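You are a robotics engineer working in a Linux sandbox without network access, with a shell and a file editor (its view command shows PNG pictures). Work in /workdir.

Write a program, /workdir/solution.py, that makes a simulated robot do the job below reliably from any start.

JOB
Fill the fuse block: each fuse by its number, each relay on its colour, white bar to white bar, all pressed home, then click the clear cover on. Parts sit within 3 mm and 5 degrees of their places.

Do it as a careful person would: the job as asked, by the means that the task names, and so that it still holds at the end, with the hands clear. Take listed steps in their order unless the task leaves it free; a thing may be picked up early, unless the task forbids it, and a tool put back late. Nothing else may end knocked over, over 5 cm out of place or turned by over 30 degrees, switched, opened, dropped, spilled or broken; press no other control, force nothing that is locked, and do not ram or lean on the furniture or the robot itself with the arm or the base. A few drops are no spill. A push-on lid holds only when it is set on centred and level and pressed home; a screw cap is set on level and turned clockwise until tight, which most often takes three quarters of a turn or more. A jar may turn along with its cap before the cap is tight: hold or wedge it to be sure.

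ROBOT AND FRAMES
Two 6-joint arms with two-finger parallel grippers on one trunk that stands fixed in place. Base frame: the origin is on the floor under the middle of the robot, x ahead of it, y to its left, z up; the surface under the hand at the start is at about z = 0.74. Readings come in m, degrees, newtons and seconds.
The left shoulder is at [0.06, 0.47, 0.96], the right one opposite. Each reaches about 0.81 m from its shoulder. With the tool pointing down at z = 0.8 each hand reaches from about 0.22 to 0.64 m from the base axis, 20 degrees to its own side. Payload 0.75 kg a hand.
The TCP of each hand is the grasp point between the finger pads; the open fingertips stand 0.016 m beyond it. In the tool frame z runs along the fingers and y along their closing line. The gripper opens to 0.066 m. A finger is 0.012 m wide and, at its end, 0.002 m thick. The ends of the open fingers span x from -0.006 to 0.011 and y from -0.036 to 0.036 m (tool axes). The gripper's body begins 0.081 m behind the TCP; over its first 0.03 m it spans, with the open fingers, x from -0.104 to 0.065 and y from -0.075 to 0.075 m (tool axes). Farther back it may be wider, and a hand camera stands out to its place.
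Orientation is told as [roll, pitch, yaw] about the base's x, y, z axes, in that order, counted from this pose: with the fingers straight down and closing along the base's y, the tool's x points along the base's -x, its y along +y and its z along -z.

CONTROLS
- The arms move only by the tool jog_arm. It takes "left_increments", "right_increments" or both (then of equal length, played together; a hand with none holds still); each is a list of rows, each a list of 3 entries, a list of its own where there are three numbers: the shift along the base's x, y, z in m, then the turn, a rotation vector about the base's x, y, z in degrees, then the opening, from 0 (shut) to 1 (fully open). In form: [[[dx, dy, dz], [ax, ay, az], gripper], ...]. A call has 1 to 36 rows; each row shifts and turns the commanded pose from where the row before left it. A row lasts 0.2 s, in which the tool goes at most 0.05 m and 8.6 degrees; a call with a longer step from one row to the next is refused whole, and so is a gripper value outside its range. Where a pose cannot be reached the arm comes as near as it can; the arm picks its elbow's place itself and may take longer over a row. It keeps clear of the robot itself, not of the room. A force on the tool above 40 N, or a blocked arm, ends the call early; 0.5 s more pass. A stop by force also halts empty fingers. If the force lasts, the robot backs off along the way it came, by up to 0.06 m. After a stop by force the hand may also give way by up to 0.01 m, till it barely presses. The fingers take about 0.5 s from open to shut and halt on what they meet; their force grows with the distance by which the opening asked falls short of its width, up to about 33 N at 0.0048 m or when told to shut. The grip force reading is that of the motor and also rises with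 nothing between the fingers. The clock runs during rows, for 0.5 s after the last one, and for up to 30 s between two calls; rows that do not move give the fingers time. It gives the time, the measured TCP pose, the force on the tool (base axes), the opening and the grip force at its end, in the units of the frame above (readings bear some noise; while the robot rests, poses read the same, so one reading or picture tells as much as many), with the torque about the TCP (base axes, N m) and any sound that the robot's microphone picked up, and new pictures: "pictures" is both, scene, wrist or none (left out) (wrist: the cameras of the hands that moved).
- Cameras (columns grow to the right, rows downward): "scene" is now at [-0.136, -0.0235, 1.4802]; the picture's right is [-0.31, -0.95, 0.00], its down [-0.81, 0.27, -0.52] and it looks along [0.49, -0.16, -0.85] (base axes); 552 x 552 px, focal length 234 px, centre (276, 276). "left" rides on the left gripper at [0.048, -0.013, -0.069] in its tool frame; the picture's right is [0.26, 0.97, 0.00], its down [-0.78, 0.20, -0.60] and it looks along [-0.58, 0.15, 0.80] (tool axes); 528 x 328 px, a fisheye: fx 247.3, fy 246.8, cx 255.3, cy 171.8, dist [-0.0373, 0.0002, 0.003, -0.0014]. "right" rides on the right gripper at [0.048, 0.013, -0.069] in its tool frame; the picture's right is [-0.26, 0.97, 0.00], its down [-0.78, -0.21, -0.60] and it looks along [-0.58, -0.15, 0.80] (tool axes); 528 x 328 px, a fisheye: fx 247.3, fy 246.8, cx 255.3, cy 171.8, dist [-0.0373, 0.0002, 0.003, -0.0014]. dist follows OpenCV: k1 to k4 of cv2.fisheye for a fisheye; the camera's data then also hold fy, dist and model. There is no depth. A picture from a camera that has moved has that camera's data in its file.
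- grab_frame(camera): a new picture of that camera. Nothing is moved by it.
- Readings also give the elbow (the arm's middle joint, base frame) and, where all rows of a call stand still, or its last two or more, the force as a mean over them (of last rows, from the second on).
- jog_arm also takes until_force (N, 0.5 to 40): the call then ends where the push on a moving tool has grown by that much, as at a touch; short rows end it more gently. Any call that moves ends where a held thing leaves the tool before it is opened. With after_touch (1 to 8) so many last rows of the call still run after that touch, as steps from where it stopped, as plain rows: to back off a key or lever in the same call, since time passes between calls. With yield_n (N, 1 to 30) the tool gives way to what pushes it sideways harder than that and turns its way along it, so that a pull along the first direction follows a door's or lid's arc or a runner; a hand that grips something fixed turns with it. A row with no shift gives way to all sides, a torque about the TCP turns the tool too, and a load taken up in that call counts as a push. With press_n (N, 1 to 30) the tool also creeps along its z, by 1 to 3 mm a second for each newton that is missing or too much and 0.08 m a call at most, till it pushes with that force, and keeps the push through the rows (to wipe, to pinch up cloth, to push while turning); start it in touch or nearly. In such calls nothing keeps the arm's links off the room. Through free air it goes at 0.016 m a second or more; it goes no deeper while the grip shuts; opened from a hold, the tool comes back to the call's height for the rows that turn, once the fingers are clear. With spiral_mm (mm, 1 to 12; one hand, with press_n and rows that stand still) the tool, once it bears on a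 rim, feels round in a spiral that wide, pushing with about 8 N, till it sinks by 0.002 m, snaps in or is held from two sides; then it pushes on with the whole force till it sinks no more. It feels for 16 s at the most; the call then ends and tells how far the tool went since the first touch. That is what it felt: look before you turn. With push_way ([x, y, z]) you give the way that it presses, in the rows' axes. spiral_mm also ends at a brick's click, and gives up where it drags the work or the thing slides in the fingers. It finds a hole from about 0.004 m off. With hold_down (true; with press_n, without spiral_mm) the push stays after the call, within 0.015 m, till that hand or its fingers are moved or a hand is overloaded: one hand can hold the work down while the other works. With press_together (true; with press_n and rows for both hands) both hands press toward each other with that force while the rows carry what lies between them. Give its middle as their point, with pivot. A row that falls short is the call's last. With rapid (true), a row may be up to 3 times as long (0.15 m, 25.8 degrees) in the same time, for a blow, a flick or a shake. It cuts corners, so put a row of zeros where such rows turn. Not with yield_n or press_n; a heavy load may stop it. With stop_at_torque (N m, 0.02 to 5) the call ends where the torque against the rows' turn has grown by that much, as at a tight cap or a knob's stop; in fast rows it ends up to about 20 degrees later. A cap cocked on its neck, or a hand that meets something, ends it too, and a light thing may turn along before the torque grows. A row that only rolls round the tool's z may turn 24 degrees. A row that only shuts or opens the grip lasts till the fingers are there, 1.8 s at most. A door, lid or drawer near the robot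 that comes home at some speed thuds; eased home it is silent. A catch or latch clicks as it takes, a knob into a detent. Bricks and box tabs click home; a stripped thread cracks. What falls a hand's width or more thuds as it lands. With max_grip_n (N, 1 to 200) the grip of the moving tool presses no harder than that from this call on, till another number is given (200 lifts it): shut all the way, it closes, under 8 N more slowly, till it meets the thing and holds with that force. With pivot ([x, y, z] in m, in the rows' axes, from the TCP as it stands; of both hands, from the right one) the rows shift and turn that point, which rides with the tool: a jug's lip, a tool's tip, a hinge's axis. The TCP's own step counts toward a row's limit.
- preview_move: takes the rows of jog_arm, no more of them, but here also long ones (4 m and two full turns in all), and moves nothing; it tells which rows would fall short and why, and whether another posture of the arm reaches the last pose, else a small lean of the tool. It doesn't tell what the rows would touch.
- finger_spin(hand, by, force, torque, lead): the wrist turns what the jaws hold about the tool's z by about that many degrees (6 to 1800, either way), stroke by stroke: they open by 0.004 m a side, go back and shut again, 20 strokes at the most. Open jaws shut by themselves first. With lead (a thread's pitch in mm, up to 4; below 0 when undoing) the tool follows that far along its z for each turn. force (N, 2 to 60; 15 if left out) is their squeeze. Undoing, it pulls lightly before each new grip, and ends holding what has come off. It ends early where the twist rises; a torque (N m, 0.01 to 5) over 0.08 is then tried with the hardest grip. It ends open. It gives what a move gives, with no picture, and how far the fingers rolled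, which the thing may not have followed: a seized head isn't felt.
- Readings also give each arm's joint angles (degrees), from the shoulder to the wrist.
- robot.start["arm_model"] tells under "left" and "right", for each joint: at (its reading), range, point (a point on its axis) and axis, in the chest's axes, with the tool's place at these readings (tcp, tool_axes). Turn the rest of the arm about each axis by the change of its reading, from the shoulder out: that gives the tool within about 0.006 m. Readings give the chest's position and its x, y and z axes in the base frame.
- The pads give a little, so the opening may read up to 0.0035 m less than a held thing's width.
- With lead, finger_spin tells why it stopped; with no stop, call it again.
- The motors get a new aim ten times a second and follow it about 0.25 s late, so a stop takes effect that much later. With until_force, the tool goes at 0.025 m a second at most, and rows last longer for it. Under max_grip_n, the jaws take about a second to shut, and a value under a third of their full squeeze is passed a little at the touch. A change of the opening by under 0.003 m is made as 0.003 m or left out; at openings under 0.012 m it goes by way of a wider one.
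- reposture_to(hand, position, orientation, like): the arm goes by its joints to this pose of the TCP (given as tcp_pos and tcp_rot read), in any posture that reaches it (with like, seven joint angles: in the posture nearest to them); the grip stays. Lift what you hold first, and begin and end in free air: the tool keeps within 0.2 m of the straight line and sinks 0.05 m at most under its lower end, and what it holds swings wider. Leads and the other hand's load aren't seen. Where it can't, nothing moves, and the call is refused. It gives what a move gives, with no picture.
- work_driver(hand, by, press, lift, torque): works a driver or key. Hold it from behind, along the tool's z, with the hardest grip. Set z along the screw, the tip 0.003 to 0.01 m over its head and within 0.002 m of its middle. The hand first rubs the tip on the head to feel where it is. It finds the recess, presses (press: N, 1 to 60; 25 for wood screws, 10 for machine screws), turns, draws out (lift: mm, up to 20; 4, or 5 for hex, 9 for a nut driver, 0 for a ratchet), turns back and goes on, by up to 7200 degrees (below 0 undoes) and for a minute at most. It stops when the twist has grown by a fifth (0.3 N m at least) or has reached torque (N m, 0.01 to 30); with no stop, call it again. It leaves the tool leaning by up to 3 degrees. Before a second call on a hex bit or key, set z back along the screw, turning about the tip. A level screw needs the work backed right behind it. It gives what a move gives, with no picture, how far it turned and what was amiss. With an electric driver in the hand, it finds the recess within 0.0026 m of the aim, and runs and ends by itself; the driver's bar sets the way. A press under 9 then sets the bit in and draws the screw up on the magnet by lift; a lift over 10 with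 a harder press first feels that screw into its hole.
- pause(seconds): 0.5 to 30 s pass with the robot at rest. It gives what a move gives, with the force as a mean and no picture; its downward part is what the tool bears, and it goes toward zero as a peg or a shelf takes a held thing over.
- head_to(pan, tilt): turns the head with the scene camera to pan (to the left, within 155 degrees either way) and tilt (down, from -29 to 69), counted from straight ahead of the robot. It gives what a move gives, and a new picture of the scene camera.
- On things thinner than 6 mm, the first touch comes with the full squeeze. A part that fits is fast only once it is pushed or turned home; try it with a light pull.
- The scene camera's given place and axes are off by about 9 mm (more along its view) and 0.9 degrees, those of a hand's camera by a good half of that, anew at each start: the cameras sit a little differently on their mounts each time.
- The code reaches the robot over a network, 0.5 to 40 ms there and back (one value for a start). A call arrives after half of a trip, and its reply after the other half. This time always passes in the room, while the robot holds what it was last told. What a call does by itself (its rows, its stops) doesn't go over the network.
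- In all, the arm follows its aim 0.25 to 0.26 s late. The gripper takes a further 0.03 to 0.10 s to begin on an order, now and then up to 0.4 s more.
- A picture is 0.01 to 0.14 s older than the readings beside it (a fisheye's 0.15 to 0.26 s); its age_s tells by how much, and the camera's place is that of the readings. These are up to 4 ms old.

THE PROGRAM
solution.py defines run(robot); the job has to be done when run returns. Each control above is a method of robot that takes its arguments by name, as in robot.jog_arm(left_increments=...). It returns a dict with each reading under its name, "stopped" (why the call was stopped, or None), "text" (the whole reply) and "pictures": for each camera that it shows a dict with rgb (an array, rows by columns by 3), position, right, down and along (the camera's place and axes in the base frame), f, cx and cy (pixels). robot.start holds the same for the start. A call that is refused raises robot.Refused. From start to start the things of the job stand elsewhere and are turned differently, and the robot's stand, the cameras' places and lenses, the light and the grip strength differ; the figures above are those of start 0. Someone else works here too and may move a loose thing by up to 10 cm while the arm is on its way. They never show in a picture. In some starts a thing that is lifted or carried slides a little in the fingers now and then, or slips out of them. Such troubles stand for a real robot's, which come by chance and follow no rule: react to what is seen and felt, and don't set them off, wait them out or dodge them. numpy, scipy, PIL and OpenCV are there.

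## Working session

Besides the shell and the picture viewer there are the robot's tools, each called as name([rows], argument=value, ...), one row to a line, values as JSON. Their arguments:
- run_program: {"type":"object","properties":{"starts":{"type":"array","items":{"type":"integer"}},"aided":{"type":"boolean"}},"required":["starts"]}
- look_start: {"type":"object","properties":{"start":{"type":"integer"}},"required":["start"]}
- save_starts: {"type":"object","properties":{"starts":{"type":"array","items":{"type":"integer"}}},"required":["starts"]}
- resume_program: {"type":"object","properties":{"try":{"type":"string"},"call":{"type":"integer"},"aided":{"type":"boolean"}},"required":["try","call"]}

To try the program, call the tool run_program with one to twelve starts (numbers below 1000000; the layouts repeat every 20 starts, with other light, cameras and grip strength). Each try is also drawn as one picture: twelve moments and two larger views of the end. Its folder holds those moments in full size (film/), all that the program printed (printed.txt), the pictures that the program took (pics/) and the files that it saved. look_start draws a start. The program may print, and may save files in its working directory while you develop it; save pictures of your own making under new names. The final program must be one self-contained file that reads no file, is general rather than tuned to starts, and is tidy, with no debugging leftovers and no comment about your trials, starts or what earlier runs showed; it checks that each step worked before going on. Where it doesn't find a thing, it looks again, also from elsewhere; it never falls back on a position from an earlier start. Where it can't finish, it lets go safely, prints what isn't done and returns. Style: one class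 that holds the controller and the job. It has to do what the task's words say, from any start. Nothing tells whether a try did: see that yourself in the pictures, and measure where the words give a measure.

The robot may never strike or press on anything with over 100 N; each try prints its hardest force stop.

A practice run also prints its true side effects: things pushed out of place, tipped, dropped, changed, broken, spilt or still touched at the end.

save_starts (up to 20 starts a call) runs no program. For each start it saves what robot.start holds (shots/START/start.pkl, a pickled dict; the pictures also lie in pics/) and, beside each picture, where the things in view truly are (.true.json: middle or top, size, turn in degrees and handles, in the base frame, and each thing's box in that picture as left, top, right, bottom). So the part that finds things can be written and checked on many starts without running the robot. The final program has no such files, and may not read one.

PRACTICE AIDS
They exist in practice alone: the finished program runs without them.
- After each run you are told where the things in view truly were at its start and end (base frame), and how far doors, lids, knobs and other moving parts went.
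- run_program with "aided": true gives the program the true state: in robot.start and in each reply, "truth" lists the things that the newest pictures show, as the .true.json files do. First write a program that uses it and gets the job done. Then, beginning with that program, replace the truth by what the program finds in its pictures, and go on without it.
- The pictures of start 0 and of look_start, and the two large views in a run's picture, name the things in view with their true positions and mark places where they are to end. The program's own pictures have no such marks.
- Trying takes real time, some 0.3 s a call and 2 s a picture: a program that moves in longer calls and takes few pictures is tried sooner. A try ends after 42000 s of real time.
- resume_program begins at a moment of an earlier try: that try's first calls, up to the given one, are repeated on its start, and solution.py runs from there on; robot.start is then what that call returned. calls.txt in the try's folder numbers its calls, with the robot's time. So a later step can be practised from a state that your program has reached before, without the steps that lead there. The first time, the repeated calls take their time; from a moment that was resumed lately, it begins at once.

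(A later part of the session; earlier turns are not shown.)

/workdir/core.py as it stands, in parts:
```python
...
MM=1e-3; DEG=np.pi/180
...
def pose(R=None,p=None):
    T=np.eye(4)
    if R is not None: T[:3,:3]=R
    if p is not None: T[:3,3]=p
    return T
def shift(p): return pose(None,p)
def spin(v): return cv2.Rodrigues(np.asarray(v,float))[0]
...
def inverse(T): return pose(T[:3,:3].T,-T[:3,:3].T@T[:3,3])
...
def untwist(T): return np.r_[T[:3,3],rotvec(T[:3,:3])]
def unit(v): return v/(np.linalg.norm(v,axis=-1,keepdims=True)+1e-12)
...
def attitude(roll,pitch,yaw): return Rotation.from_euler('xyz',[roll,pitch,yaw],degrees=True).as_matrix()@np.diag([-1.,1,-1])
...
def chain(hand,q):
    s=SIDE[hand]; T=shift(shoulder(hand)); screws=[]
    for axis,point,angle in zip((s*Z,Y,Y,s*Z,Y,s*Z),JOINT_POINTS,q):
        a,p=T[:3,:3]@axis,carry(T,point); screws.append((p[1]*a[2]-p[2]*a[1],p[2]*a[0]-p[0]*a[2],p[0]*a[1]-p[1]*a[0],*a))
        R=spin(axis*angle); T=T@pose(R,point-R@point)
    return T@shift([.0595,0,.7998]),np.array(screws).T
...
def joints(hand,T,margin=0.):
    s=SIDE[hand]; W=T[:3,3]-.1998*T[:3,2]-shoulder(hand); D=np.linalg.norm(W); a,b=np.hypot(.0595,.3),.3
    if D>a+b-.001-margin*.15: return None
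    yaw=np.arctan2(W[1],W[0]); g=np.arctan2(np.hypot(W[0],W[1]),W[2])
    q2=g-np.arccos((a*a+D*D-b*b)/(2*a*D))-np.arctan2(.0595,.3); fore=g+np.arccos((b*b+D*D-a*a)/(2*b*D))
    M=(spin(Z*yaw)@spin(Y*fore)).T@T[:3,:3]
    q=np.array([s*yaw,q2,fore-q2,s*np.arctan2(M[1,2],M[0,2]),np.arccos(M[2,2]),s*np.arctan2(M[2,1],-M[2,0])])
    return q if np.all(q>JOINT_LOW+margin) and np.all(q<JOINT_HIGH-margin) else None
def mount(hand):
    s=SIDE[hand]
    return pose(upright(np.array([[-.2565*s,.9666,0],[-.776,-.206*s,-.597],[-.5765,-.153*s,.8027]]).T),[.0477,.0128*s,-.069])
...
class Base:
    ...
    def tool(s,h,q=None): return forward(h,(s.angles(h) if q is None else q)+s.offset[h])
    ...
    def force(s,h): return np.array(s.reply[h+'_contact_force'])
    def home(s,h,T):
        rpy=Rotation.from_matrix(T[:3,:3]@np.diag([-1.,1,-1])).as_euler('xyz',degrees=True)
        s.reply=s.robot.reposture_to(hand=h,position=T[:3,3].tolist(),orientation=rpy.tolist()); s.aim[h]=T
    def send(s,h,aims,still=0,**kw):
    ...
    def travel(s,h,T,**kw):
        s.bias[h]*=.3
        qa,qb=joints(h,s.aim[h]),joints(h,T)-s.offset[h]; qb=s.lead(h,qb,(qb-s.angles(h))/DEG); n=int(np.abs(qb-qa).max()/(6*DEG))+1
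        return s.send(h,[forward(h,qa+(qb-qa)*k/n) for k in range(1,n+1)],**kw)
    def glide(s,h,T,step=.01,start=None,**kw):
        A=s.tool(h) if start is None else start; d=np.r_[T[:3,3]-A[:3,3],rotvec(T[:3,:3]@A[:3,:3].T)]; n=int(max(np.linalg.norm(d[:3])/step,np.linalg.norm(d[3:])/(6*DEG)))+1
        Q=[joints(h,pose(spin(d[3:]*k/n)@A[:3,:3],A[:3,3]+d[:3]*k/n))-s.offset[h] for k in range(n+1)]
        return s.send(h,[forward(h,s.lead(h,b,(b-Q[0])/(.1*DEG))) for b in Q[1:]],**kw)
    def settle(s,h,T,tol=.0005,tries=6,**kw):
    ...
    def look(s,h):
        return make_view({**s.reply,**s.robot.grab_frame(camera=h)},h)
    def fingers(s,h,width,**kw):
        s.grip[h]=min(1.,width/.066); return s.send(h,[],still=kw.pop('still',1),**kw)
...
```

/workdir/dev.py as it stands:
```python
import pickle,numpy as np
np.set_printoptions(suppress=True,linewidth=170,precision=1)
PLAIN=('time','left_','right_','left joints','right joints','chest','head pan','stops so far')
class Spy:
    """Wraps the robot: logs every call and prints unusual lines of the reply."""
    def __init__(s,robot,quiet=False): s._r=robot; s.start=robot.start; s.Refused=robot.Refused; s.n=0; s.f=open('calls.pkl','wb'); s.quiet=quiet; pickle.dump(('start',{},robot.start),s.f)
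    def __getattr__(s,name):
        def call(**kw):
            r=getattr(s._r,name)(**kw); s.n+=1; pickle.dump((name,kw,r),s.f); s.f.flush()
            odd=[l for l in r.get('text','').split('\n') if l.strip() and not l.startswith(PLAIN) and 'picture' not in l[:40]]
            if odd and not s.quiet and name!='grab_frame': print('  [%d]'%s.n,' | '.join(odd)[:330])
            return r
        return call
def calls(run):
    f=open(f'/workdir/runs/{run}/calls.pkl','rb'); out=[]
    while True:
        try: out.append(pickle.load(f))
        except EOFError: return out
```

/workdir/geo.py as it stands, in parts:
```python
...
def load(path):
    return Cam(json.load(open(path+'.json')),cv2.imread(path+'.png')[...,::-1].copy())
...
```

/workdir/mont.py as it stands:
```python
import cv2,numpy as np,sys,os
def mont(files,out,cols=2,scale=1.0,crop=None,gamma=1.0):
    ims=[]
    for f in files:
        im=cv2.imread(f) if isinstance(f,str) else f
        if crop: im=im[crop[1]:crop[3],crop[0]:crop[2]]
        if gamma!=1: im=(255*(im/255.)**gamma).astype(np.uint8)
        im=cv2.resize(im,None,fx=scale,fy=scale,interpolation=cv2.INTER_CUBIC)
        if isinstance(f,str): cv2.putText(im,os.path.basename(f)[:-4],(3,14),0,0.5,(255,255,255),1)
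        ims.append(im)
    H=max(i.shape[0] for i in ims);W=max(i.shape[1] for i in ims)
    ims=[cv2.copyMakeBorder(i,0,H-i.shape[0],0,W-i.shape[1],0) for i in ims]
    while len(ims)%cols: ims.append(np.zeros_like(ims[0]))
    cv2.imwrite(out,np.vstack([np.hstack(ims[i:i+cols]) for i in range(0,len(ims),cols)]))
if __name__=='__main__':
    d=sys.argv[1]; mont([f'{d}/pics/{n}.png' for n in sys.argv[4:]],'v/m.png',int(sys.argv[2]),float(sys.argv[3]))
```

run_program(starts=[0], aided=true)

```text
start 0: the program ran to its end; ended at 168 s after 121 calls; force stops 0; side effects: none; picture: runs/013_start0/film.png
truly, at the start (base frame, m): fuse block middle [0.336, -0.255, 0.769], turned -89.0 degrees; blue cube relay middle [0.374, 0.004, 0.772], turned -89.0 degrees; grey cube relay middle [0.451, -0.1, 0.754], turned -27.0 degrees; green cube relay middle [0.412, 0.136, 0.754], turned -30.0 degrees; brown cube relay middle [0.375, -0.046, 0.772], turned -179.0 degrees; thirty amp fuse middle [0.258, 0.123, 0.744], turned -95.0 degrees; twenty amp fuse middle [0.28, -0.037, 0.771], turned -89.0 degrees; fifty amp fuse middle [0.281, -0.068, 0.771], turned -89.0 degrees; sixty amp fuse middle [0.25, 0.193, 0.744], turned 113.0 degrees; twenty amp fuse middle [0.282, -0.099, 0.771], turned -89.0 degrees; forty amp fuse middle [0.28, -0.006, 0.771], turned -89.0 degrees; clear fuse cover middle [0.342, -0.503, 0.784], turned -99.0 degrees; sponge middle [0.515, -0.01, 0.756]; blue work board middle [0.332, -0.255, 0.753], turned -89.0 degrees; spliced wire with shrink sleeve middle [0.522, -0.125, 0.743], turned -76.0 degrees; lithium cell middle [0.502, -0.25, 0.749], turned -78.0 degrees
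truly, at the end (base frame, m): fuse block middle [0.336, -0.255, 0.769], turned -89.0 degrees; blue cube relay middle [0.374, 0.004, 0.772], turned -89.0 degrees; grey cube relay middle [0.451, -0.1, 0.754], turned -27.0 degrees; green cube relay middle [0.412, 0.136, 0.754], turned -30.0 degrees; brown cube relay middle [0.369, -0.321, 0.797], turned -89.0 degrees; thirty amp fuse middle [0.258, 0.123, 0.744], turned -95.0 degrees; twenty amp fuse middle [0.281, -0.037, 0.771], turned -89.0 degrees; fifty amp fuse middle [0.324, -0.24, 0.791], turned -89.0 degrees; sixty amp fuse middle [0.25, 0.193, 0.744], turned 113.0 degrees; twenty amp fuse middle [0.282, -0.099, 0.771], turned -89.0 degrees; forty amp fuse middle [0.326, -0.33, 0.791], turned -89.0 degrees; clear fuse cover middle [0.342, -0.503, 0.784], turned -99.0 degrees; blue work board middle [0.332, -0.255, 0.753], turned -89.0 degrees; lithium cell middle [0.502, -0.25, 0.749], turned -78.0 degrees; multimeter knob middle [0.541, -0.35, 0.776], turned to 0.0 degrees (shut 0.0, open 120.0); red test probe middle [0.5, -0.46, 0.745], turned -90.0 degrees
truly, parts that move: multimeter knob turns from 0 (shut) to 120 (open) degrees: 0 at the start, 0 to 0 on the way, 0 at the end
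cal 7 0.42 [-0.   0.7 -1.3 -0.6  2.  -0.3] [-0.1  1.2 -0.9] [0.2 0.1 0. ]
fifty amp fuse 0.0277 33.4
[2.2, 0.9, 1.7, 1.3, 0.6, 1.1, 1.5]
  [42] the right tool went since the first touch: [-0.0012, -0.0002, -0.0122] | heard: snap | stopped in row 3 (right hand): it sank and bears again, or is held from two sides; the commanded pose is now the measured one
STOP stopped in row 3 (right hand): it sank and bears again, or is held from two sides; the commanded pose is now the measured one
spiral 12.200000000000003 [  0.4   0.3 -10.5] [0.  1.  0.9]
brown cube relay 0.0268 33.2
[7.1, 6.8, 3.0, 3.6, 0.9, 0.8, 1.0]
  [83] the right tool went since the first touch: [0.0004, 0.0032, -0.0073] | stopped in row 3 (right hand): it sank and bears again, or is held from two sides; the commanded pose is now the measured one
STOP stopped in row 3 (right hand): it sank and bears again, or is held from two sides; the commanded pose is now the measured one
spiral 10.900000000000006 [ 1.1  3.1 -3.9] [0.5 1.1 4. ]
forty amp fuse 0.0284 32.9
[3.4, 2.1, 2.9, 1.1, 0.9, 1.2, 0.8]
  [117] the right tool went since the first touch: [0.0003, 0.0001, -0.0084] | heard: snap | stopped in row 3 (right hand): it sank and bears again, or is held from two sides; the commanded pose is now the measured one
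STOP stopped in row 3 (right hand): it sank and bears again, or is held from two sides; the commanded pose is now the measured one
spiral 3.9000000000000057 [ 0.7  0.8 -8.9] [-2.3 -1.1  1.2]
```

```bash
cd /workdir; python3 - <<'E'
import pickle,numpy as np
from mont import mont
V=pickle.load(open('runs/013_start0/views.pkl','rb'))[0]
print(len(V))
mont([V[i].rgb[...,::-1].copy() for i in (3,4,7,9,10,11,12,13,14,15,20,21)],'v/m.png',4,1.5,crop=(130,20,400,260))
E
```

```text
22
```

View /workdir/v/m.png

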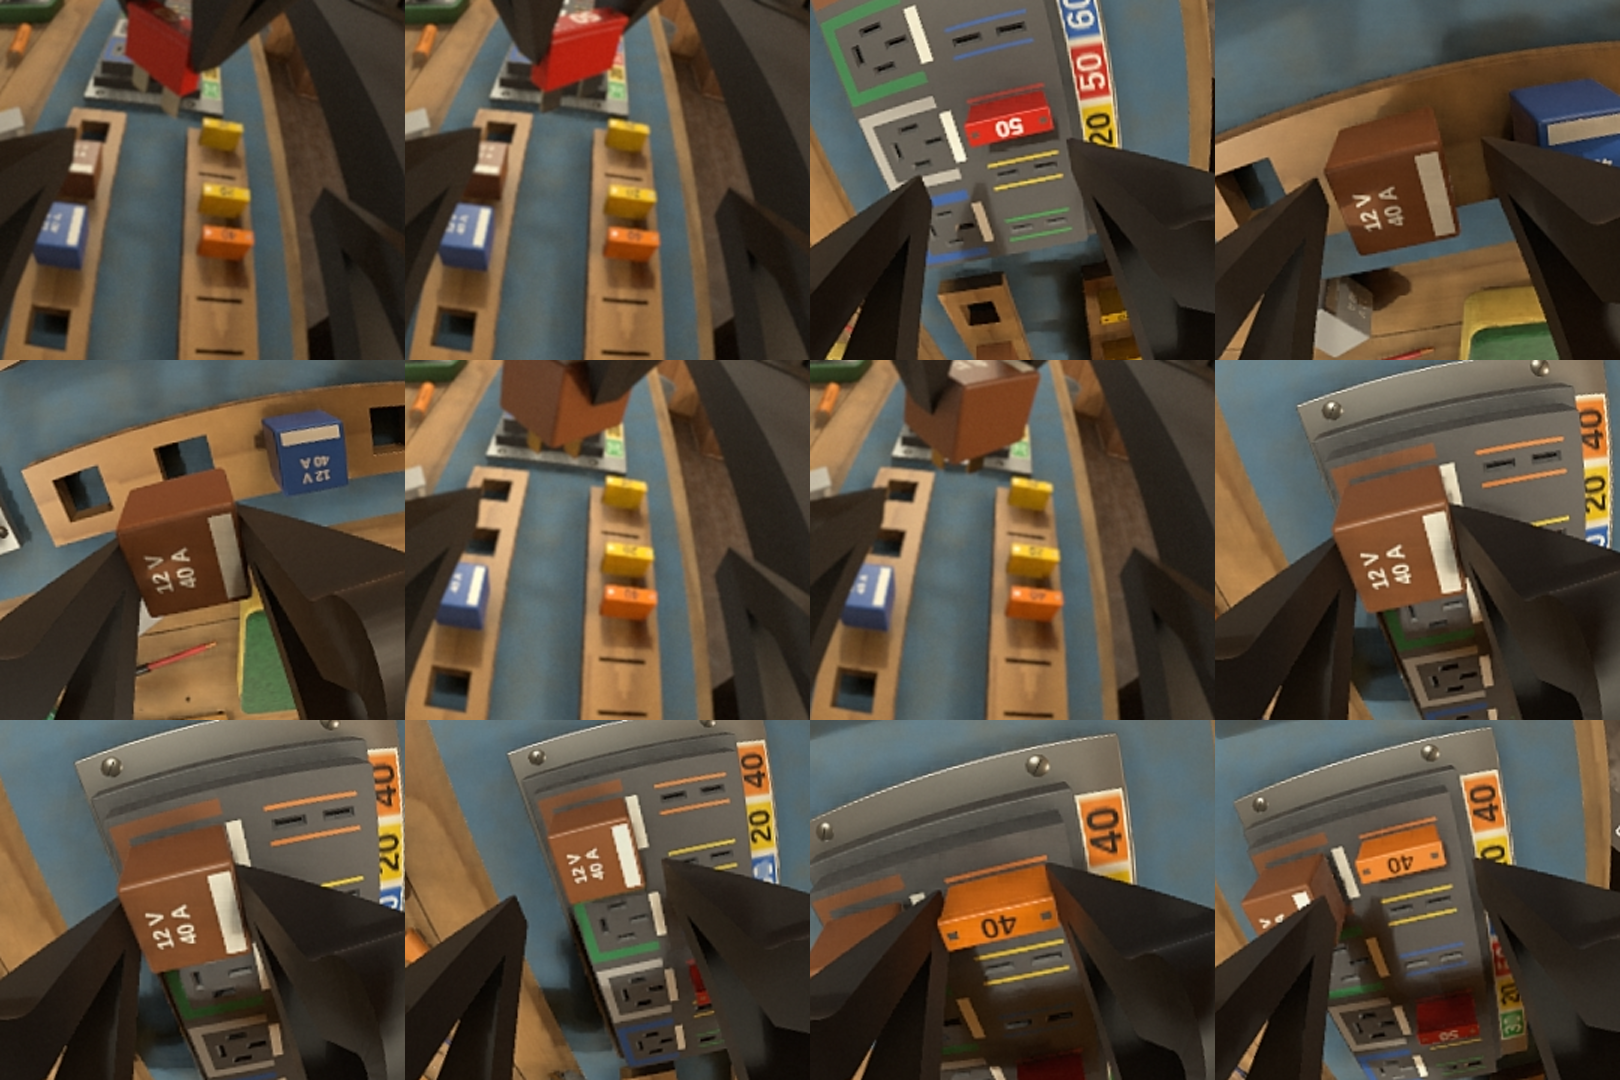

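```bash
cd /workdir
cat > solution.py <<'E'
import sys,pickle; sys.path.insert(0,'/workdir')
from core import *
from dev import Spy
def run(robot):
    s=Base(Spy(robot)); h='right'; _,s.offset,s.mount,s.block=pickle.load(open('/workdir/runs/013_start0/views.pkl','rb')); V=[]
    s.home(h,pose(attitude(0,0,90),[.35,-.3,.9])); s.grip[h]=0
    P=s.block@shift([.0675,.02268,.025+.0157]); U=pose(attitude(0,0,90),P[:3,3])
    s.travel(h,shift([0,0,.03])@U); s.glide(h,shift([0,0,.008])@U); s.settle(h,shift([0,0,.008])@U,.001)
    for k in range(7,-22,-1):
        s.glide(h,shift([0,0,k*MM])@U,start=shift([0,0,(k+1)*MM])@U,step=.002)
        print(k,(s.tool(h)[:3,3]-U[:3,3])*1000,s.force(h))
        if s.force(h)[2]>36 or s.reply['stopped']: break
    s.glide(h,shift([0,0,.06])@U); s.grip[h]=1
    c=np.array([.342,-.503,.808])
    for yaw,pitch,dist in((0,20,.2),(80,10,.18),(80,45,.18),(-10,55,.16),(-100,0,.2)):
        R=attitude(0,pitch,yaw); M=mount(h); p=c-R@(M[:3,3]+M[:3,2]*dist); p[2]=max(p[2],.86)
        if joints(h,pose(R,p),.05) is None: continue
        s.travel(h,pose(R,p),still=2); V.append(s.look(h))
    T=pose(attitude(0,0,81),c+[0,0,.008]); s.grip[h]=.6
    s.travel(h,shift([0,0,.05])@T); s.glide(h,T,.005); s.settle(h,T); V.append(s.look(h)); s.fingers(h,0); print(s.reply[h+'_grip_width'])
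    s.glide(h,shift([0,0,.08])@T,still=2); V.append(s.look(h)); print(s.force(h))
    U=pose(attitude(0,0,91),[*s.block[:2,3],T[2,3]])
    s.travel(h,shift([0,0,.08])@U); s.glide(h,shift([0,0,.04])@U); s.settle(h,shift([0,0,.04])@U); V.append(s.look(h))
    for k in range(38,-10,-2):
        s.glide(h,shift([0,0,k*MM])@U,start=shift([0,0,(k+2)*MM])@U,step=.003)
        print(k,(s.tool(h)[:3,3]-U[:3,3])*1000,s.force(h))
        if s.force(h)[2]>30 or s.reply['stopped']: break
    V.append(s.look(h)); A=s.tool(h); s.fingers(h,.04); s.glide(h,shift([0,0,.08])@A,still=2); V.append(s.look(h))
    pickle.dump((V,s.offset,s.mount,s.block),open('views.pkl','wb'))
E
```

```text
(no output)
```

resume_program(try="013_start0", call=120, aided=true)

```text
start 0: the program ran to its end; ended at 237 s after 62 calls; force stops 0; side effects: none; picture: runs/014_start0/film.png
truly, at the start (base frame, m): fuse block middle [0.336, -0.255, 0.769], turned -89.0 degrees; blue cube relay middle [0.374, 0.004, 0.772], turned -89.0 degrees; grey cube relay middle [0.451, -0.1, 0.754], turned -27.0 degrees; green cube relay middle [0.412, 0.136, 0.754], turned -30.0 degrees; brown cube relay middle [0.375, -0.046, 0.772], turned -179.0 degrees; thirty amp fuse middle [0.258, 0.123, 0.744], turned -95.0 degrees; twenty amp fuse middle [0.28, -0.037, 0.771], turned -89.0 degrees; fifty amp fuse middle [0.281, -0.068, 0.771], turned -89.0 degrees; sixty amp fuse middle [0.25, 0.193, 0.744], turned 113.0 degrees; twenty amp fuse middle [0.282, -0.099, 0.771], turned -89.0 degrees; forty amp fuse middle [0.28, -0.006, 0.771], turned -89.0 degrees; clear fuse cover middle [0.342, -0.503, 0.784], turned -99.0 degrees; sponge middle [0.515, -0.01, 0.756]; blue work board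 middle [0.332, -0.255, 0.753], turned -89.0 degrees; spliced wire with shrink sleeve middle [0.522, -0.125, 0.743], turned -76.0 degrees; lithium cell middle [0.502, -0.25, 0.749], turned -78.0 degrees
truly, at the end (base frame, m): fuse block middle [0.337, -0.254, 0.769], turned -89.0 degrees; blue cube relay middle [0.374, 0.004, 0.772], turned -89.0 degrees; grey cube relay middle [0.451, -0.1, 0.754], turned -27.0 degrees; green cube relay middle [0.412, 0.136, 0.754], turned -30.0 degrees; brown cube relay middle [0.369, -0.321, 0.797], turned -89.0 degrees; thirty amp fuse middle [0.258, 0.123, 0.744], turned -95.0 degrees; twenty amp fuse middle [0.281, -0.036, 0.771], turned -89.0 degrees; fifty amp fuse middle [0.325, -0.24, 0.791], turned -89.0 degrees; sixty amp fuse middle [0.25, 0.193, 0.744], turned 113.0 degrees; twenty amp fuse middle [0.282, -0.098, 0.771], turned -89.0 degrees; forty amp fuse middle [0.326, -0.33, 0.791], turned -89.0 degrees; clear fuse cover middle [0.345, -0.254, 0.805], turned -89.0 degrees; blue work board middle [0.333, -0.255, 0.753], turned -89.0 degrees; lithium cell middle [0.502, -0.25, 0.749], turned -78.0 degrees; multimeter knob middle [0.541, -0.35, 0.776], turned to 0.0 degrees (shut 0.0, open 120.0); lithium cell middle [0.555, -0.218, 0.749], turned 8.0 degrees
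truly, parts that move: multimeter knob turns from 0 (shut) to 120 (open) degrees: 0 at the start, 0 to 0 on the way, 0 at the end
7 [-0.4 -0.4  7.1] [-0.6 -0.6  3. ]
6 [-0.1 -0.2  7. ] [ 0.8 -0.3  4.2]
5 [-0.1 -0.2  6.7] [-1.1 -1.2  7.5]
4 [ 0.  -0.3  6.7] [-1.5 -1.6 10.2]
3 [ 0.  -0.3  6.7] [-1.   0.4 13. ]
2 [ 0.1 -0.3  6.6] [-0.8 -0.9 15.9]
1 [ 0.6 -0.1  6.7] [-3.6 -2.5 17.7]
0 [ 0.6 -0.1  6.6] [-4.9 -2.5 20.3]
-1 [ 0.8 -0.1  6.6] [-5.7 -3.1 22.5]
-2 [ 0.9 -0.2  6.6] [-6.6 -3.7 25.3]
-3 [ 1.1 -0.2  6.4] [-5.3 -3.3 27.1]
-4 [ 1.  -0.2  6.2] [-5.1 -3.4 31.5]
-5 [ 1.1 -0.3  6.1] [-6.9 -3.1 32.1]
-6 [ 1.3 -0.3  6.1] [-8.2 -4.4 37.3]
0.0132
[ 0.2  0.3 -7.3]
38 [-1.5 -0.3 36.9] [-0.4 -0.8  1.6]
36 [-1.3 -0.4 35.8] [0.1 0.8 2.5]
34 [-0.8  0.2 34.6] [0.  0.1 4.7]
32 [-0.4  0.4 34.1] [ 2.4  0.1 11.7]
30 [-0.4  0.4 34.1] [ 1.1  1.1 13.7]
28 [-0.4  0.3 34. ] [ 0.2  0.4 18.5]
26 [-0.3  0.4 34. ] [-2.4 -2.5 23.3]
24 [-0.2  0.4 33.9] [-3.9 -4.1 27.9]
22 [-0.1  0.4 33.9] [-5.9 -5.  30.6]
```

```bash
cd /workdir; python3 - <<'E'
import pickle,numpy as np
from mont import mont
V=pickle.load(open('runs/014_start0/views.pkl','rb'))[0]
print(len(V))
mont([v.rgb[...,::-1].copy() for v in V[-9:]],'v/m.png',3,1.0)
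E
cat runs/014_start0/printed.txt | grep '\[[0-9]*\] '
```

```text
10
```

View /workdir/v/m.png

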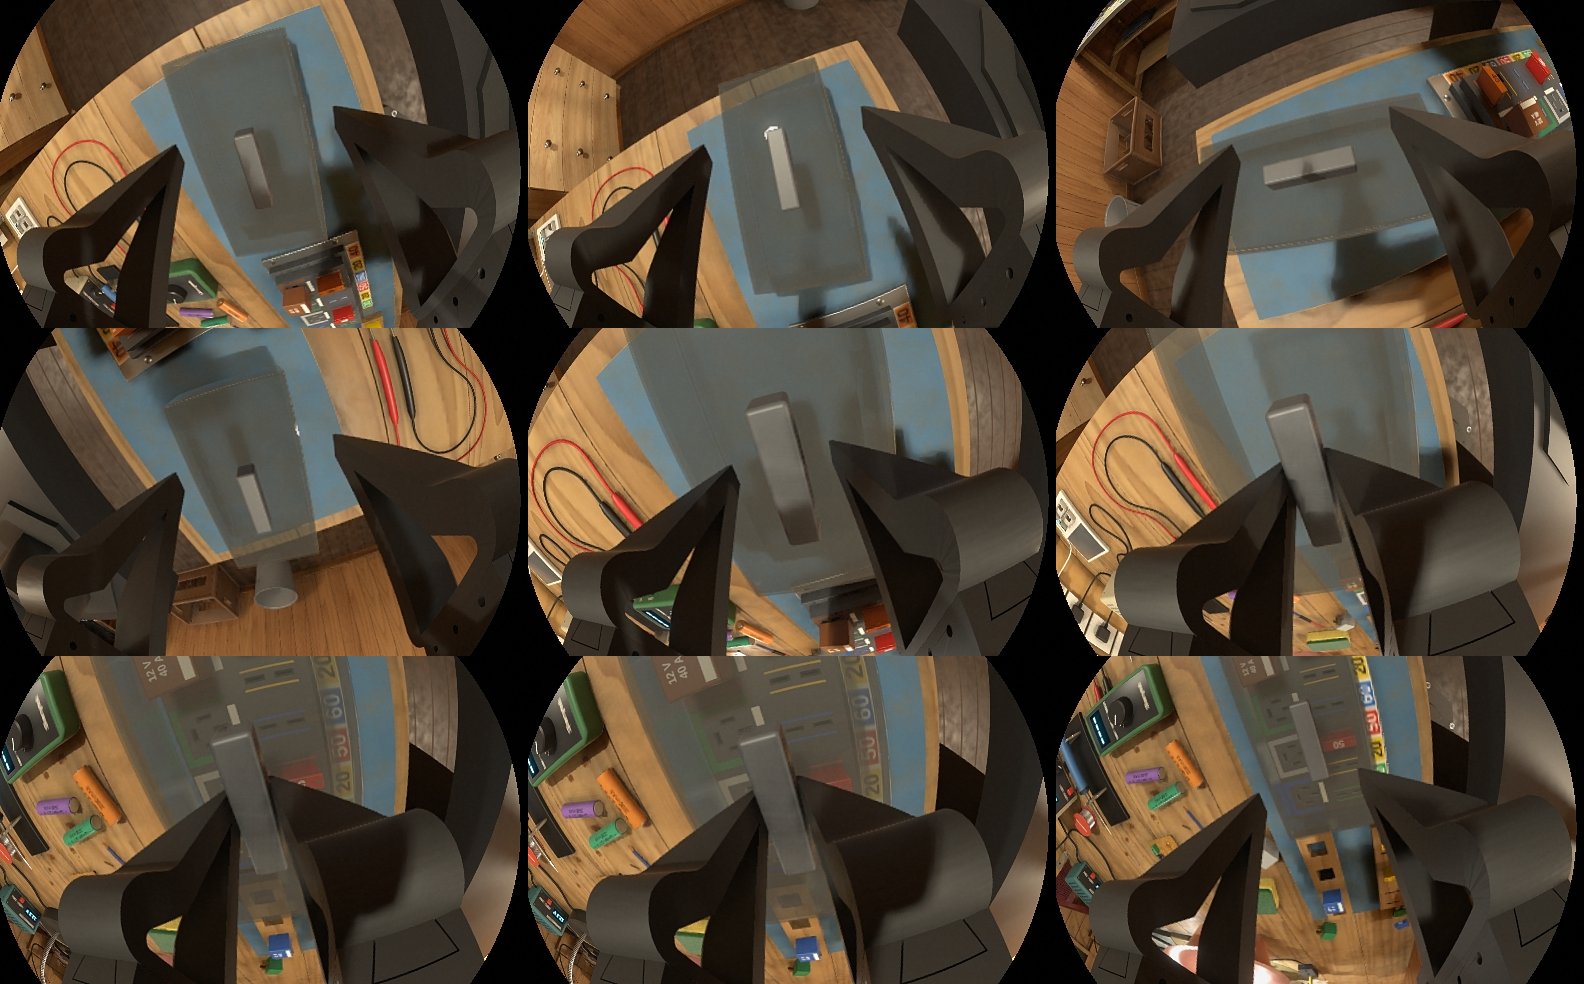

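```bash
cd /workdir; python3 - <<'E'
from dev import *
for run in('013_start0','014_start0'):
    last={}
    for i,(n,kw,r) in enumerate(calls(run)):
        for t in r.get('truth',[]):
            if any(k in t['name'] for k in('brown','cover','fifty','block')):
                key=(t['centre'],t['yaw'],t['tilt'],t['foot_top_z'])
                if last.get(t['name'])!=key: print(run,i,t['name'],*key); last[t['name']]=key
E
```

```text
013_start0 0 fuse block [0.336, -0.255, 0.769] -89.0 0 [0.752, 0.786]
013_start0 0 brown cube relay [0.375, -0.046, 0.772] -179.0 0 [0.754, 0.791]
013_start0 0 fifty amp fuse [0.281, -0.068, 0.771] -89.0 0 [0.753, 0.788]
013_start0 0 clear fuse cover [0.342, -0.503, 0.784] -99.0 0 [0.752, 0.816]
013_start0 23 fifty amp fuse [0.282, -0.067, 0.772] -89.0 0 [0.754, 0.789]
013_start0 24 fifty amp fuse [0.281, -0.066, 0.83] -89.0 0 [0.813, 0.847]
013_start0 26 fifty amp fuse [0.33, 0.001, 0.894] -135.0 0 [0.877, 0.911]
013_start0 27 fifty amp fuse [0.331, 0.001, 0.894] -135.0 0 [0.877, 0.911]
013_start0 30 fifty amp fuse [0.328, 0.001, 0.894] -45.0 0 [0.877, 0.912]
013_start0 32 fifty amp fuse [0.328, 0.001, 0.895] -45.0 0 [0.877, 0.912]
013_start0 33 fifty amp fuse [0.324, -0.238, 0.842] -89.0 0 [0.825, 0.859]
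013_start0 34 fifty amp fuse [0.322, -0.24, 0.803] -89.0 0 [0.786, 0.82]
013_start0 35 fifty amp fuse [0.324, -0.239, 0.804] -89.0 0 [0.787, 0.821]
013_start0 36 fifty amp fuse [0.323, -0.24, 0.804] -89.0 0 [0.786, 0.821]
013_start0 37 fifty amp fuse [0.325, -0.238, 0.804] -89.0 0 [0.787, 0.821]
013_start0 38 fifty amp fuse [0.324, -0.239, 0.804] -89.0 0 [0.787, 0.821]
013_start0 39 fifty amp fuse [0.324, -0.239, 0.805] -89.0 0 [0.787, 0.822]
013_start0 40 fifty amp fuse [0.325, -0.239, 0.804] -89.0 0 [0.787, 0.821]
013_start0 42 fifty amp fuse [0.324, -0.239, 0.791] -89.0 2 [0.773, 0.808]
013_start0 44 fifty amp fuse [0.324, -0.24, 0.791] -89.0 0 [0.774, 0.808]
013_start0 64 brown cube relay [0.374, -0.046, 0.773] -179.0 0 [0.754, 0.791]
013_start0 65 brown cube relay [0.374, -0.045, 0.831] -179.0 1 [0.812, 0.849]
013_start0 67 brown cube relay [0.331, 0.002, 0.902] -135.0 1 [0.884, 0.921]
013_start0 68 brown cube relay [0.331, 0.002, 0.902] -135.0 1 [0.883, 0.921]
013_start0 69 brown cube relay [0.331, 0.002, 0.902] -135.0 1 [0.884, 0.921]
013_start0 71 brown cube relay [0.332, 0.002, 0.897] -45.0 1 [0.878, 0.915]
013_start0 73 brown cube relay [0.332, 0.002, 0.896] -45.0 1 [0.878, 0.915]
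013_start0 74 brown cube relay [0.37, -0.321, 0.847] -89.0 2 [0.828, 0.866]
013_start0 75 brown cube relay [0.369, -0.321, 0.81] -89.0 2 [0.791, 0.829]
013_start0 77 brown cube relay [0.368, -0.323, 0.807] -89.0 2 [0.788, 0.826]
013_start0 78 brown cube relay [0.369, -0.323, 0.807] -89.0 2 [0.788, 0.826]
013_start0 79 brown cube relay [0.368, -0.323, 0.805] -89.0 2 [0.786, 0.824]
013_start0 80 brown cube relay [0.367, -0.324, 0.805] -89.0 2 [0.786, 0.824]
013_start0 83 brown cube relay [0.368, -0.321, 0.798] -89.0 2 [0.778, 0.817]
013_start0 119 brown cube relay [0.369, -0.321, 0.797] -89.0 3 [0.778, 0.817]
014_start0 0 fuse block [0.336, -0.255, 0.769] -89.0 0 [0.752, 0.786]
014_start0 0 brown cube relay [0.369, -0.321, 0.797] -89.0 3 [0.778, 0.817]
014_start0 0 fifty amp fuse [0.324, -0.24, 0.791] -89.0 0 [0.774, 0.808]
014_start0 0 clear fuse cover [0.342, -0.503, 0.784] -99.0 0 [0.752, 0.816]
014_start0 8 fuse block [0.337, -0.255, 0.769] -89.0 0 [0.752, 0.786]
014_start0 9 fifty amp fuse [0.325, -0.24, 0.791] -89.0 0 [0.774, 0.808]
014_start0 12 brown cube relay [0.369, -0.321, 0.797] -89.0 4 [0.778, 0.817]
014_start0 16 brown cube relay [0.369, -0.321, 0.797] -89.0 4 [0.777, 0.817]
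014_start0 17 fuse block [0.337, -0.254, 0.769] -89.0 0 [0.752, 0.786]
014_start0 17 brown cube relay [0.369, -0.321, 0.797] -89.0 5 [0.777, 0.817]
014_start0 30 brown cube relay [0.369, -0.321, 0.797] -89.0 4 [0.777, 0.817]
014_start0 33 brown cube relay [0.369, -0.321, 0.797] -89.0 4 [0.778, 0.817]
014_start0 39 clear fuse cover [0.342, -0.503, 0.863] -99.0 0 [0.831, 0.895]
014_start0 41 clear fuse cover [0.341, -0.258, 0.861] -89.0 0 [0.829, 0.894]
014_start0 42 clear fuse cover [0.341, -0.259, 0.822] -89.0 0 [0.79, 0.855]
014_start0 43 clear fuse cover [0.341, -0.258, 0.822] -89.0 1 [0.789, 0.855]
014_start0 44 clear fuse cover [0.343, -0.258, 0.823] -89.0 1 [0.79, 0.856]
014_start0 45 clear fuse cover [0.343, -0.258, 0.823] -89.0 0 [0.79, 0.855]
014_start0 46 clear fuse cover [0.343, -0.258, 0.824] -89.0 0 [0.791, 0.857]
014_start0 47 clear fuse cover [0.343, -0.257, 0.824] -89.0 1 [0.791, 0.857]
014_start0 48 clear fuse cover [0.343, -0.257, 0.823] -89.0 0 [0.79, 0.856]
014_start0 50 clear fuse cover [0.342, -0.258, 0.821] -89.0 1 [0.788, 0.854]
014_start0 51 clear fuse cover [0.342, -0.258, 0.819] -89.0 1 [0.786, 0.852]
014_start0 52 clear fuse cover [0.342, -0.257, 0.818] -89.0 0 [0.786, 0.851]
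014_start0 53 clear fuse cover [0.343, -0.257, 0.818] -89.0 0 [0.786, 0.85]
014_start0 60 clear fuse cover [0.345, -0.254, 0.805] -89.0 0 [0.773, 0.837]
```

```bash
cd /workdir; cat >> dev.py <<'E'
def true(reply,key):
    return [(t['centre'],t['yaw'],t['tilt']) for t in reply.get('truth',[]) if key in t['name']]
E
cat > solution.py <<'E'
import sys,pickle; sys.path.insert(0,'/workdir')
from core import *
from dev import *
def run(robot):
    s=Base(Spy(robot)); h='right'; _,s.offset,s.mount,s.block=pickle.load(open('/workdir/runs/013_start0/views.pkl','rb')); V=[]
    s.grip[h]=0; U=s.tool(h); print(U[:3,2]/DEG)
    for k in range(1,16):
        s.send(h,[shift([0,0,-MM])@s.aim[h]])
        print(k,untwist(inverse(U)@s.tool(h))*[1e3,1e3,1e3,57,57,57],s.force(h),true(s.reply,'brown'))
        if s.reply['stopped'] or 'snap' in s.reply['text']: break
E
```

```text
(no output)
```

resume_program(try="013_start0", call=83, aided=true)

```text
start 0: the program ran to its end; ended at 142 s after 14 calls; force stops 0; side effects: fb relay brown is still touched; picture: runs/015_start0/film.png
truly, at the start (base frame, m): fuse block middle [0.336, -0.255, 0.769], turned -89.0 degrees; blue cube relay middle [0.374, 0.004, 0.772], turned -89.0 degrees; grey cube relay middle [0.451, -0.1, 0.754], turned -27.0 degrees; green cube relay middle [0.412, 0.136, 0.754], turned -30.0 degrees; brown cube relay middle [0.375, -0.046, 0.772], turned -179.0 degrees; thirty amp fuse middle [0.258, 0.123, 0.744], turned -95.0 degrees; twenty amp fuse middle [0.28, -0.037, 0.771], turned -89.0 degrees; fifty amp fuse middle [0.281, -0.068, 0.771], turned -89.0 degrees; sixty amp fuse middle [0.25, 0.193, 0.744], turned 113.0 degrees; twenty amp fuse middle [0.282, -0.099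, 0.771], turned -89.0 degrees; forty amp fuse middle [0.28, -0.006, 0.771], turned -89.0 degrees; clear fuse cover middle [0.342, -0.503, 0.784], turned -99.0 degrees; sponge middle [0.515, -0.01, 0.756]; blue work board middle [0.332, -0.255, 0.753], turned -89.0 degrees; spliced wire with shrink sleeve middle [0.522, -0.125, 0.743], turned -76.0 degrees; lithium cell middle [0.502, -0.25, 0.749], turned -78.0 degrees
truly, at the end (base frame, m): fuse block middle [0.337, -0.254, 0.769], turned -89.0 degrees; blue cube relay middle [0.374, 0.004, 0.772], turned -89.0 degrees; grey cube relay middle [0.451, -0.1, 0.754], turned -27.0 degrees; green cube relay middle [0.412, 0.136, 0.754], turned -30.0 degrees; brown cube relay middle [0.368, -0.321, 0.794], turned -89.0 degrees; thirty amp fuse middle [0.258, 0.123, 0.744], turned -95.0 degrees; twenty amp fuse middle [0.281, -0.037, 0.771], turned -89.0 degrees; fifty amp fuse middle [0.325, -0.24, 0.791], turned -89.0 degrees; sixty amp fuse middle [0.25, 0.193, 0.744], turned 113.0 degrees; twenty amp fuse middle [0.282, -0.099, 0.771], turned -89.0 degrees; forty amp fuse middle [0.28, -0.006, 0.771], turned -89.0 degrees; clear fuse cover middle [0.342, -0.503, 0.784], turned -99.0 degrees; blue work board middle [0.333, -0.255, 0.753], turned -89.0 degrees; lithium cell middle [0.502, -0.25, 0.749], turned -78.0 degrees; multimeter knob middle [0.541, -0.35, 0.776], turned to 0.0 degrees (shut 0.0, open 120.0); multimeter middle [0.555, -0.355, 0.754], turned -90.0 degrees
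truly, parts that move: multimeter knob turns from 0 (shut) to 120 (open) degrees: 0 at the start, 0 to 0 on the way, 0 at the end
[ -0.4  -0.5 -57.3]
1 [0. 0. 0. 0. 0. 0.] [1.2 0.9 2.8] [([0.368, -0.321, 0.798], -89.0, 2)]
2 [ 0.  -0.   0.   0.1  0.   0. ] [0.5 1.  6.6] [([0.368, -0.321, 0.798], -89.0, 2)]
3 [ 0.  -0.   0.   0.1  0.   0. ] [ 0.3 -0.2  8.4] [([0.368, -0.321, 0.798], -89.0, 2)]
4 [-0.  -0.1  0.1  0.1 -0.1 -0. ] [-1.5 -0.1 12. ] [([0.368, -0.321, 0.798], -89.0, 2)]
5 [-0.  -0.1  0.1  0.1 -0.1 -0. ] [-2.7 -1.5 14.9] [([0.368, -0.321, 0.798], -89.0, 2)]
6 [-0.  -0.1  0.1  0.1 -0.1 -0. ] [-3.2 -1.3 16.6] [([0.368, -0.321, 0.798], -89.0, 2)]
7 [ 0.1 -0.2  0.2  0.1 -0.1 -0. ] [-4.9 -1.6 18.3] [([0.368, -0.321, 0.798], -89.0, 2)]
8 [ 0.1 -0.2  0.2  0.2 -0.1  0. ] [-6.5 -3.6 21.1] [([0.368, -0.321, 0.798], -89.0, 2)]
9 [ 0.1 -0.3  0.2  0.2 -0.1  0. ] [-7.3 -2.2 24. ] [([0.368, -0.321, 0.798], -89.0, 2)]
10 [ 0.1 -0.3  0.3  0.2 -0.1  0. ] [-7.2 -2.8 26.1] [([0.368, -0.321, 0.798], -89.0, 2)]
11 [ 0.1 -0.4  0.3  0.2 -0.2 -0. ] [-8.5 -2.8 28.9] [([0.368, -0.321, 0.798], -89.0, 2)]
12 [-0.  -0.5  0.5  0.3 -0.2  0. ] [-7.6 -4.  30.5] [([0.368, -0.321, 0.797], -89.0, 2)]
13 [-0.  -0.7  0.5  0.3 -0.2  0. ] [-8.5 -5.2 31.8] [([0.368, -0.321, 0.797], -89.0, 2)]
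  [14] heard: snap
14 [-0.2 -0.7  3.8  0.3 -0.2 -0. ] [-7.1 -4.1 28.2] [([0.368, -0.321, 0.794], -89.0, 3)]
```

```bash
cd /workdir
cat > an4.py <<'E'
from core import *
from dev import *
np.set_printoptions(precision=1)
h='right'; A=[];B=[]
for run,a,b in(('015_start0',2,13),('014_start0',8,17),('014_start0',53,58),('012_start0',42,50)):
    C=calls(run); aim=pose(attitude(*C[0][2][h+'_tcp_rot']),C[0][2][h+'_tcp_pos']); E=[];Tq=[]
    for i,(n,kw,r) in enumerate(C):
        if n=='reposture_to' and kw['hand']==h: aim=pose(attitude(*kw['orientation']),kw['position'])
        if n=='jog_arm' and h+'_increments' in kw:
            for d,w,g in kw[h+'_increments']: aim=pose(spin(np.array(w)*DEG)@aim[:3,:3],aim[:3,3]+d)
            if a<=i<=b:
                T=pose(attitude(*r[h+'_tcp_rot']),r[h+'_tcp_pos']); q=joints(h,T); _,S=chain(h,q); F=np.array(r[h+'_contact_force'])
                E.append(joints(h,aim)-q); Tq.append(-S.T@np.r_[F,np.array(r[h+'_moment'])+np.cross(T[:3,3],F)])
    E=np.array(E);Tq=np.array(Tq); t=np.arange(len(E))
    de=np.polyfit(t,E,1)[0]*len(E); dt=np.polyfit(t,Tq,1)[0]*len(E); print(run,'de',np.round(de/DEG,2).tolist(),'dtau',np.round(dt,2).tolist(),'K',dt/de)
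E
python3 an4.py
cat > solution.py <<'E'
import sys,pickle; sys.path.insert(0,'/workdir')
from core import *
from dev import *
def run(robot):
    s=Base(Spy(robot)); h='right'; _,s.offset,s.mount,s.block=pickle.load(open('/workdir/runs/013_start0/views.pkl','rb')); V=[]
    A=s.tool(h); s.fingers(h,.04); s.glide(h,shift([0,0,.08])@A,still=2); print(true(s.reply,'brown'))
    s.home(h,pose(attitude(0,0,90),[.35,-.4,.92]))
    c=np.array([.342,-.503,.808])
    T=pose(attitude(0,0,81),c+[0,0,.008]); s.grip[h]=.6
    s.travel(h,shift([0,0,.05])@T); s.glide(h,T,.005); s.settle(h,T); V.append(s.look(h)); s.fingers(h,0); print(s.reply[h+'_grip_width'])
    s.glide(h,shift([0,0,.08])@T,still=2); V.append(s.look(h)); print(s.force(h))
    U=pose(attitude(0,0,91),[*s.block[:2,3],T[2,3]])
    s.travel(h,shift([0,0,.08])@U); s.glide(h,shift([0,0,.038])@U); s.settle(h,shift([0,0,.038])@U); V.append(s.look(h)); print(true(s.reply,'cover'))
    t=s.reply['time']; s.send(h,[],still=3,press_n=12,spiral_mm=6); print('spiral',s.reply['time']-t,(s.tool(h)[:3,3]-U[:3,3])*1000,s.force(h),true(s.reply,'cover'))
    for k in range(1,16):
        s.send(h,[shift([0,0,-1.5*MM])@s.aim[h]])
        print(k,(s.tool(h)[:3,3]-U[:3,3])*1000,s.force(h),true(s.reply,'cover'))
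        if s.reply['stopped'] or s.force(h)[2]>37: break
    V.append(s.look(h)); A=s.tool(h); s.fingers(h,.04); s.glide(h,shift([0,0,.08])@A,still=2); V.append(s.look(h))
    pickle.dump((V,s.offset,s.mount,s.block),open('views.pkl','wb'))
E
```

```text
015_start0 de [0.1, 1.76, 0.3, -0.1, -1.76, 0.17] dtau [0.09, 7.24, 0.19, 0.0, -3.08, -0.02] K [ 52.9 236.   36.4  -0.2 100.5  -7. ]
014_start0 de [0.06, 1.4, 0.27, 0.11, -1.2, 0.01] dtau [0.2, 7.18, 1.82, 0.16, -1.98, -0.02] K [ 186.4  294.3  394.    87.7   94.5 -106.5]
014_start0 de [-0.0, 1.61, 0.44, 0.08, -1.7, -0.05] dtau [-0.09, 6.55, 0.1, -0.02, -3.06, 0.02] K [6515.7  232.3   12.6  -15.3  102.8  -16.7]
012_start0 de [0.0, 1.23, 0.16, -0.17, -1.06, 0.13] dtau [-0.27, 5.13, 0.58, 0.04, -1.67, 0.09] K [-3501.7   239.4   206.9   -11.9    90.6    41.8]
```

resume_program(try="015_start0", call=97, aided=true)

```text
start 0: the program ran to its end; ended at 179 s after 36 calls; force stops 1, the hardest at 43 N; side effects: none; picture: runs/016_start0/film.png
truly, at the start (base frame, m): fuse block middle [0.336, -0.255, 0.769], turned -89.0 degrees; blue cube relay middle [0.374, 0.004, 0.772], turned -89.0 degrees; grey cube relay middle [0.451, -0.1, 0.754], turned -27.0 degrees; green cube relay middle [0.412, 0.136, 0.754], turned -30.0 degrees; brown cube relay middle [0.375, -0.046, 0.772], turned -179.0 degrees; thirty amp fuse middle [0.258, 0.123, 0.744], turned -95.0 degrees; twenty amp fuse middle [0.28, -0.037, 0.771], turned -89.0 degrees; fifty amp fuse middle [0.281, -0.068, 0.771], turned -89.0 degrees; sixty amp fuse middle [0.25, 0.193, 0.744], turned 113.0 degrees; twenty amp fuse middle [0.282, -0.099, 0.771], turned -89.0 degrees; forty amp fuse middle [0.28, -0.006, 0.771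], turned -89.0 degrees; clear fuse cover middle [0.342, -0.503, 0.784], turned -99.0 degrees; sponge middle [0.515, -0.01, 0.756]; blue work board middle [0.332, -0.255, 0.753], turned -89.0 degrees; spliced wire with shrink sleeve middle [0.522, -0.125, 0.743], turned -76.0 degrees; lithium cell middle [0.502, -0.25, 0.749], turned -78.0 degrees
truly, at the end (base frame, m): fuse block middle [0.337, -0.254, 0.769], turned -89.0 degrees; blue cube relay middle [0.374, 0.004, 0.772], turned -89.0 degrees; grey cube relay middle [0.451, -0.1, 0.754], turned -27.0 degrees; green cube relay middle [0.412, 0.136, 0.754], turned -30.0 degrees; brown cube relay middle [0.368, -0.321, 0.794], turned -89.0 degrees; thirty amp fuse middle [0.258, 0.123, 0.744], turned -95.0 degrees; twenty amp fuse middle [0.281, -0.036, 0.771], turned -89.0 degrees; fifty amp fuse middle [0.325, -0.239, 0.791], turned -89.0 degrees; sixty amp fuse middle [0.25, 0.193, 0.744], turned 113.0 degrees; twenty amp fuse middle [0.282, -0.098, 0.771], turned -89.0 degrees; forty amp fuse middle [0.28, -0.005, 0.771], turned -89.0 degrees; clear fuse cover middle [0.345, -0.254, 0.804], turned -89.0 degrees; blue work board middle [0.333, -0.255, 0.753], turned -89.0 degrees; lithium cell middle [0.502, -0.25, 0.749], turned -78.0 degrees; multimeter knob middle [0.541, -0.35, 0.776], turned to 0.0 degrees (shut 0.0, open 120.0); lithium cell middle [0.555, -0.218, 0.749], turned 8.0 degrees
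truly, parts that move: multimeter knob turns from 0 (shut) to 120 (open) degrees: 0 at the start, 0 to 0 on the way, 0 at the end
[([0.368, -0.321, 0.794], -89.0, 3)]
0.0132
[-0.9 -0.2 -7.4]
[([0.343, -0.257, 0.821], -89.0, 0)]
  [20] the right tool went since the first touch: [-0.0003, 0.0009, -0.0122] | heard: snap | stopped in row 3 (right hand): it sank and bears again, or is held from two sides; the commanded pose is now the measured one
STOP stopped in row 3 (right hand): it sank and bears again, or is held from two sides; the commanded pose is now the measured one
spiral 3.0999999999999943 [ 1.5  2.6 20.4] [0.2 0.6 3. ] [([0.345, -0.254, 0.804], -89.0, 0)]
1 [ 1.5  2.6 20.4] [0.  0.4 6.6] [([0.345, -0.254, 0.804], -89.0, 0)]
2 [ 1.6  2.6 20.4] [0.8 2.9 8.9] [([0.345, -0.254, 0.804], -89.0, 0)]
3 [ 1.6  2.6 20.4] [ 1.2  0.7 11.2] [([0.345, -0.254, 0.804], -89.0, 0)]
4 [ 1.6  2.6 20.4] [ 0.2 -0.3 15.5] [([0.345, -0.254, 0.804], -89.0, 0)]
5 [ 1.7  2.6 20.3] [-1.  -1.4 17.6] [([0.345, -0.254, 0.804], -89.0, 0)]
6 [ 1.7  2.6 20.3] [-2.8 -2.2 20.2] [([0.345, -0.254, 0.804], -89.0, 0)]
7 [ 1.7  2.6 20.3] [-2.6 -2.1 22.6] [([0.345, -0.254, 0.804], -89.0, 0)]
8 [ 1.8  2.6 20.2] [-3.7 -3.1 28.1] [([0.345, -0.254, 0.804], -89.0, 0)]
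9 [ 1.8  2.6 20.2] [-4.8 -3.5 31. ] [([0.345, -0.254, 0.804], -89.0, 0)]
10 [ 1.9  2.6 20.1] [-7.4 -6.2 34.7] [([0.345, -0.254, 0.804], -89.0, 0)]
11 [ 2.   2.6 20.1] [-8.3 -6.8 36.5] [([0.345, -0.254, 0.804], -89.0, 0)]
  [32] stopped in row 1 (right hand): the force on the tool passed its limit at 43 N (the readings are from after the stop); the commanded pose is now the measured one
STOP stopped in row 1 (right hand): the force on the tool passed its limit at 43 N (the readings are from after the stop); the commanded pose is now the measured one
12 [ 1.6  2.7 20.5] [-0.2  0.6  2.8] [([0.345, -0.254, 0.804], -89.0, 0)]
```

```bash
cd /workdir
cat > solution.py <<'E'
import sys,pickle; sys.path.insert(0,'/workdir')
from core import *
from dev import *
def run(robot):
    s=Base(Spy(robot,True)); V=[]
    s.home('left',pose(attitude(0,0,0),[.3,.25,.95])); s.home('right',pose(attitude(0,0,0),[.33,-.3,.95]))
    def tool(z,y,tip): x=np.cross(y,z); R=np.c_[x,y,z]; return pose(R,tip-R@[.0036,0,.0157])
    for name,wl,wr,zl,zr,xl in(('fuse',.028,.021,.007,.009,.002),('relay',.027,.042,.010,.011,.002)):
        d=unit(np.array([.12,1,0])); up=unit(Z-d); side=unit(Z+d); w=np.cross(up,side); O=np.array([.33,0,.9])
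        L=tool(-side,w,O+up*zl-side*xl)
        if L[:3,0]@up<0: L=tool(-side,-w,O+up*zl-side*xl)
        s.grip['left']=wl/.066; s.travel('left',L@shift([0,0,-.05])); s.glide('left',L); print(name,joints('left',L)/DEG,s.settle('left',L,.001))
        for sg in(1,-1):
            R=tool(-up,sg*side,O+up*zr); s.grip['right']=wr/.066
            s.travel('right',R@shift([0,0,-.08])); print(joints('right',R)/DEG)
            d=(R[:3,2]*.005).tolist(); r=s.robot.preview_move(right_increments=[[d,[0,0,0],s.grip['right']]]*22); print(r['text'][:500])
            s.glide('right',R@shift([0,0,-.04]),still=2); V.append(s.look('right'))
            s.glide('right',R,.005,still=2); print('reached',untwist(inverse(R)@s.tool('right'))[:3]*1000,s.reply['text'].split('\n')[-1][:300],s.force('right')); V.append(s.look('right')); V.append(s.look('left'))
            s.glide('right',R@shift([0,0,-.1]))
    pickle.dump(V,open('views.pkl','wb'))
E
```

```text
(no output)
```

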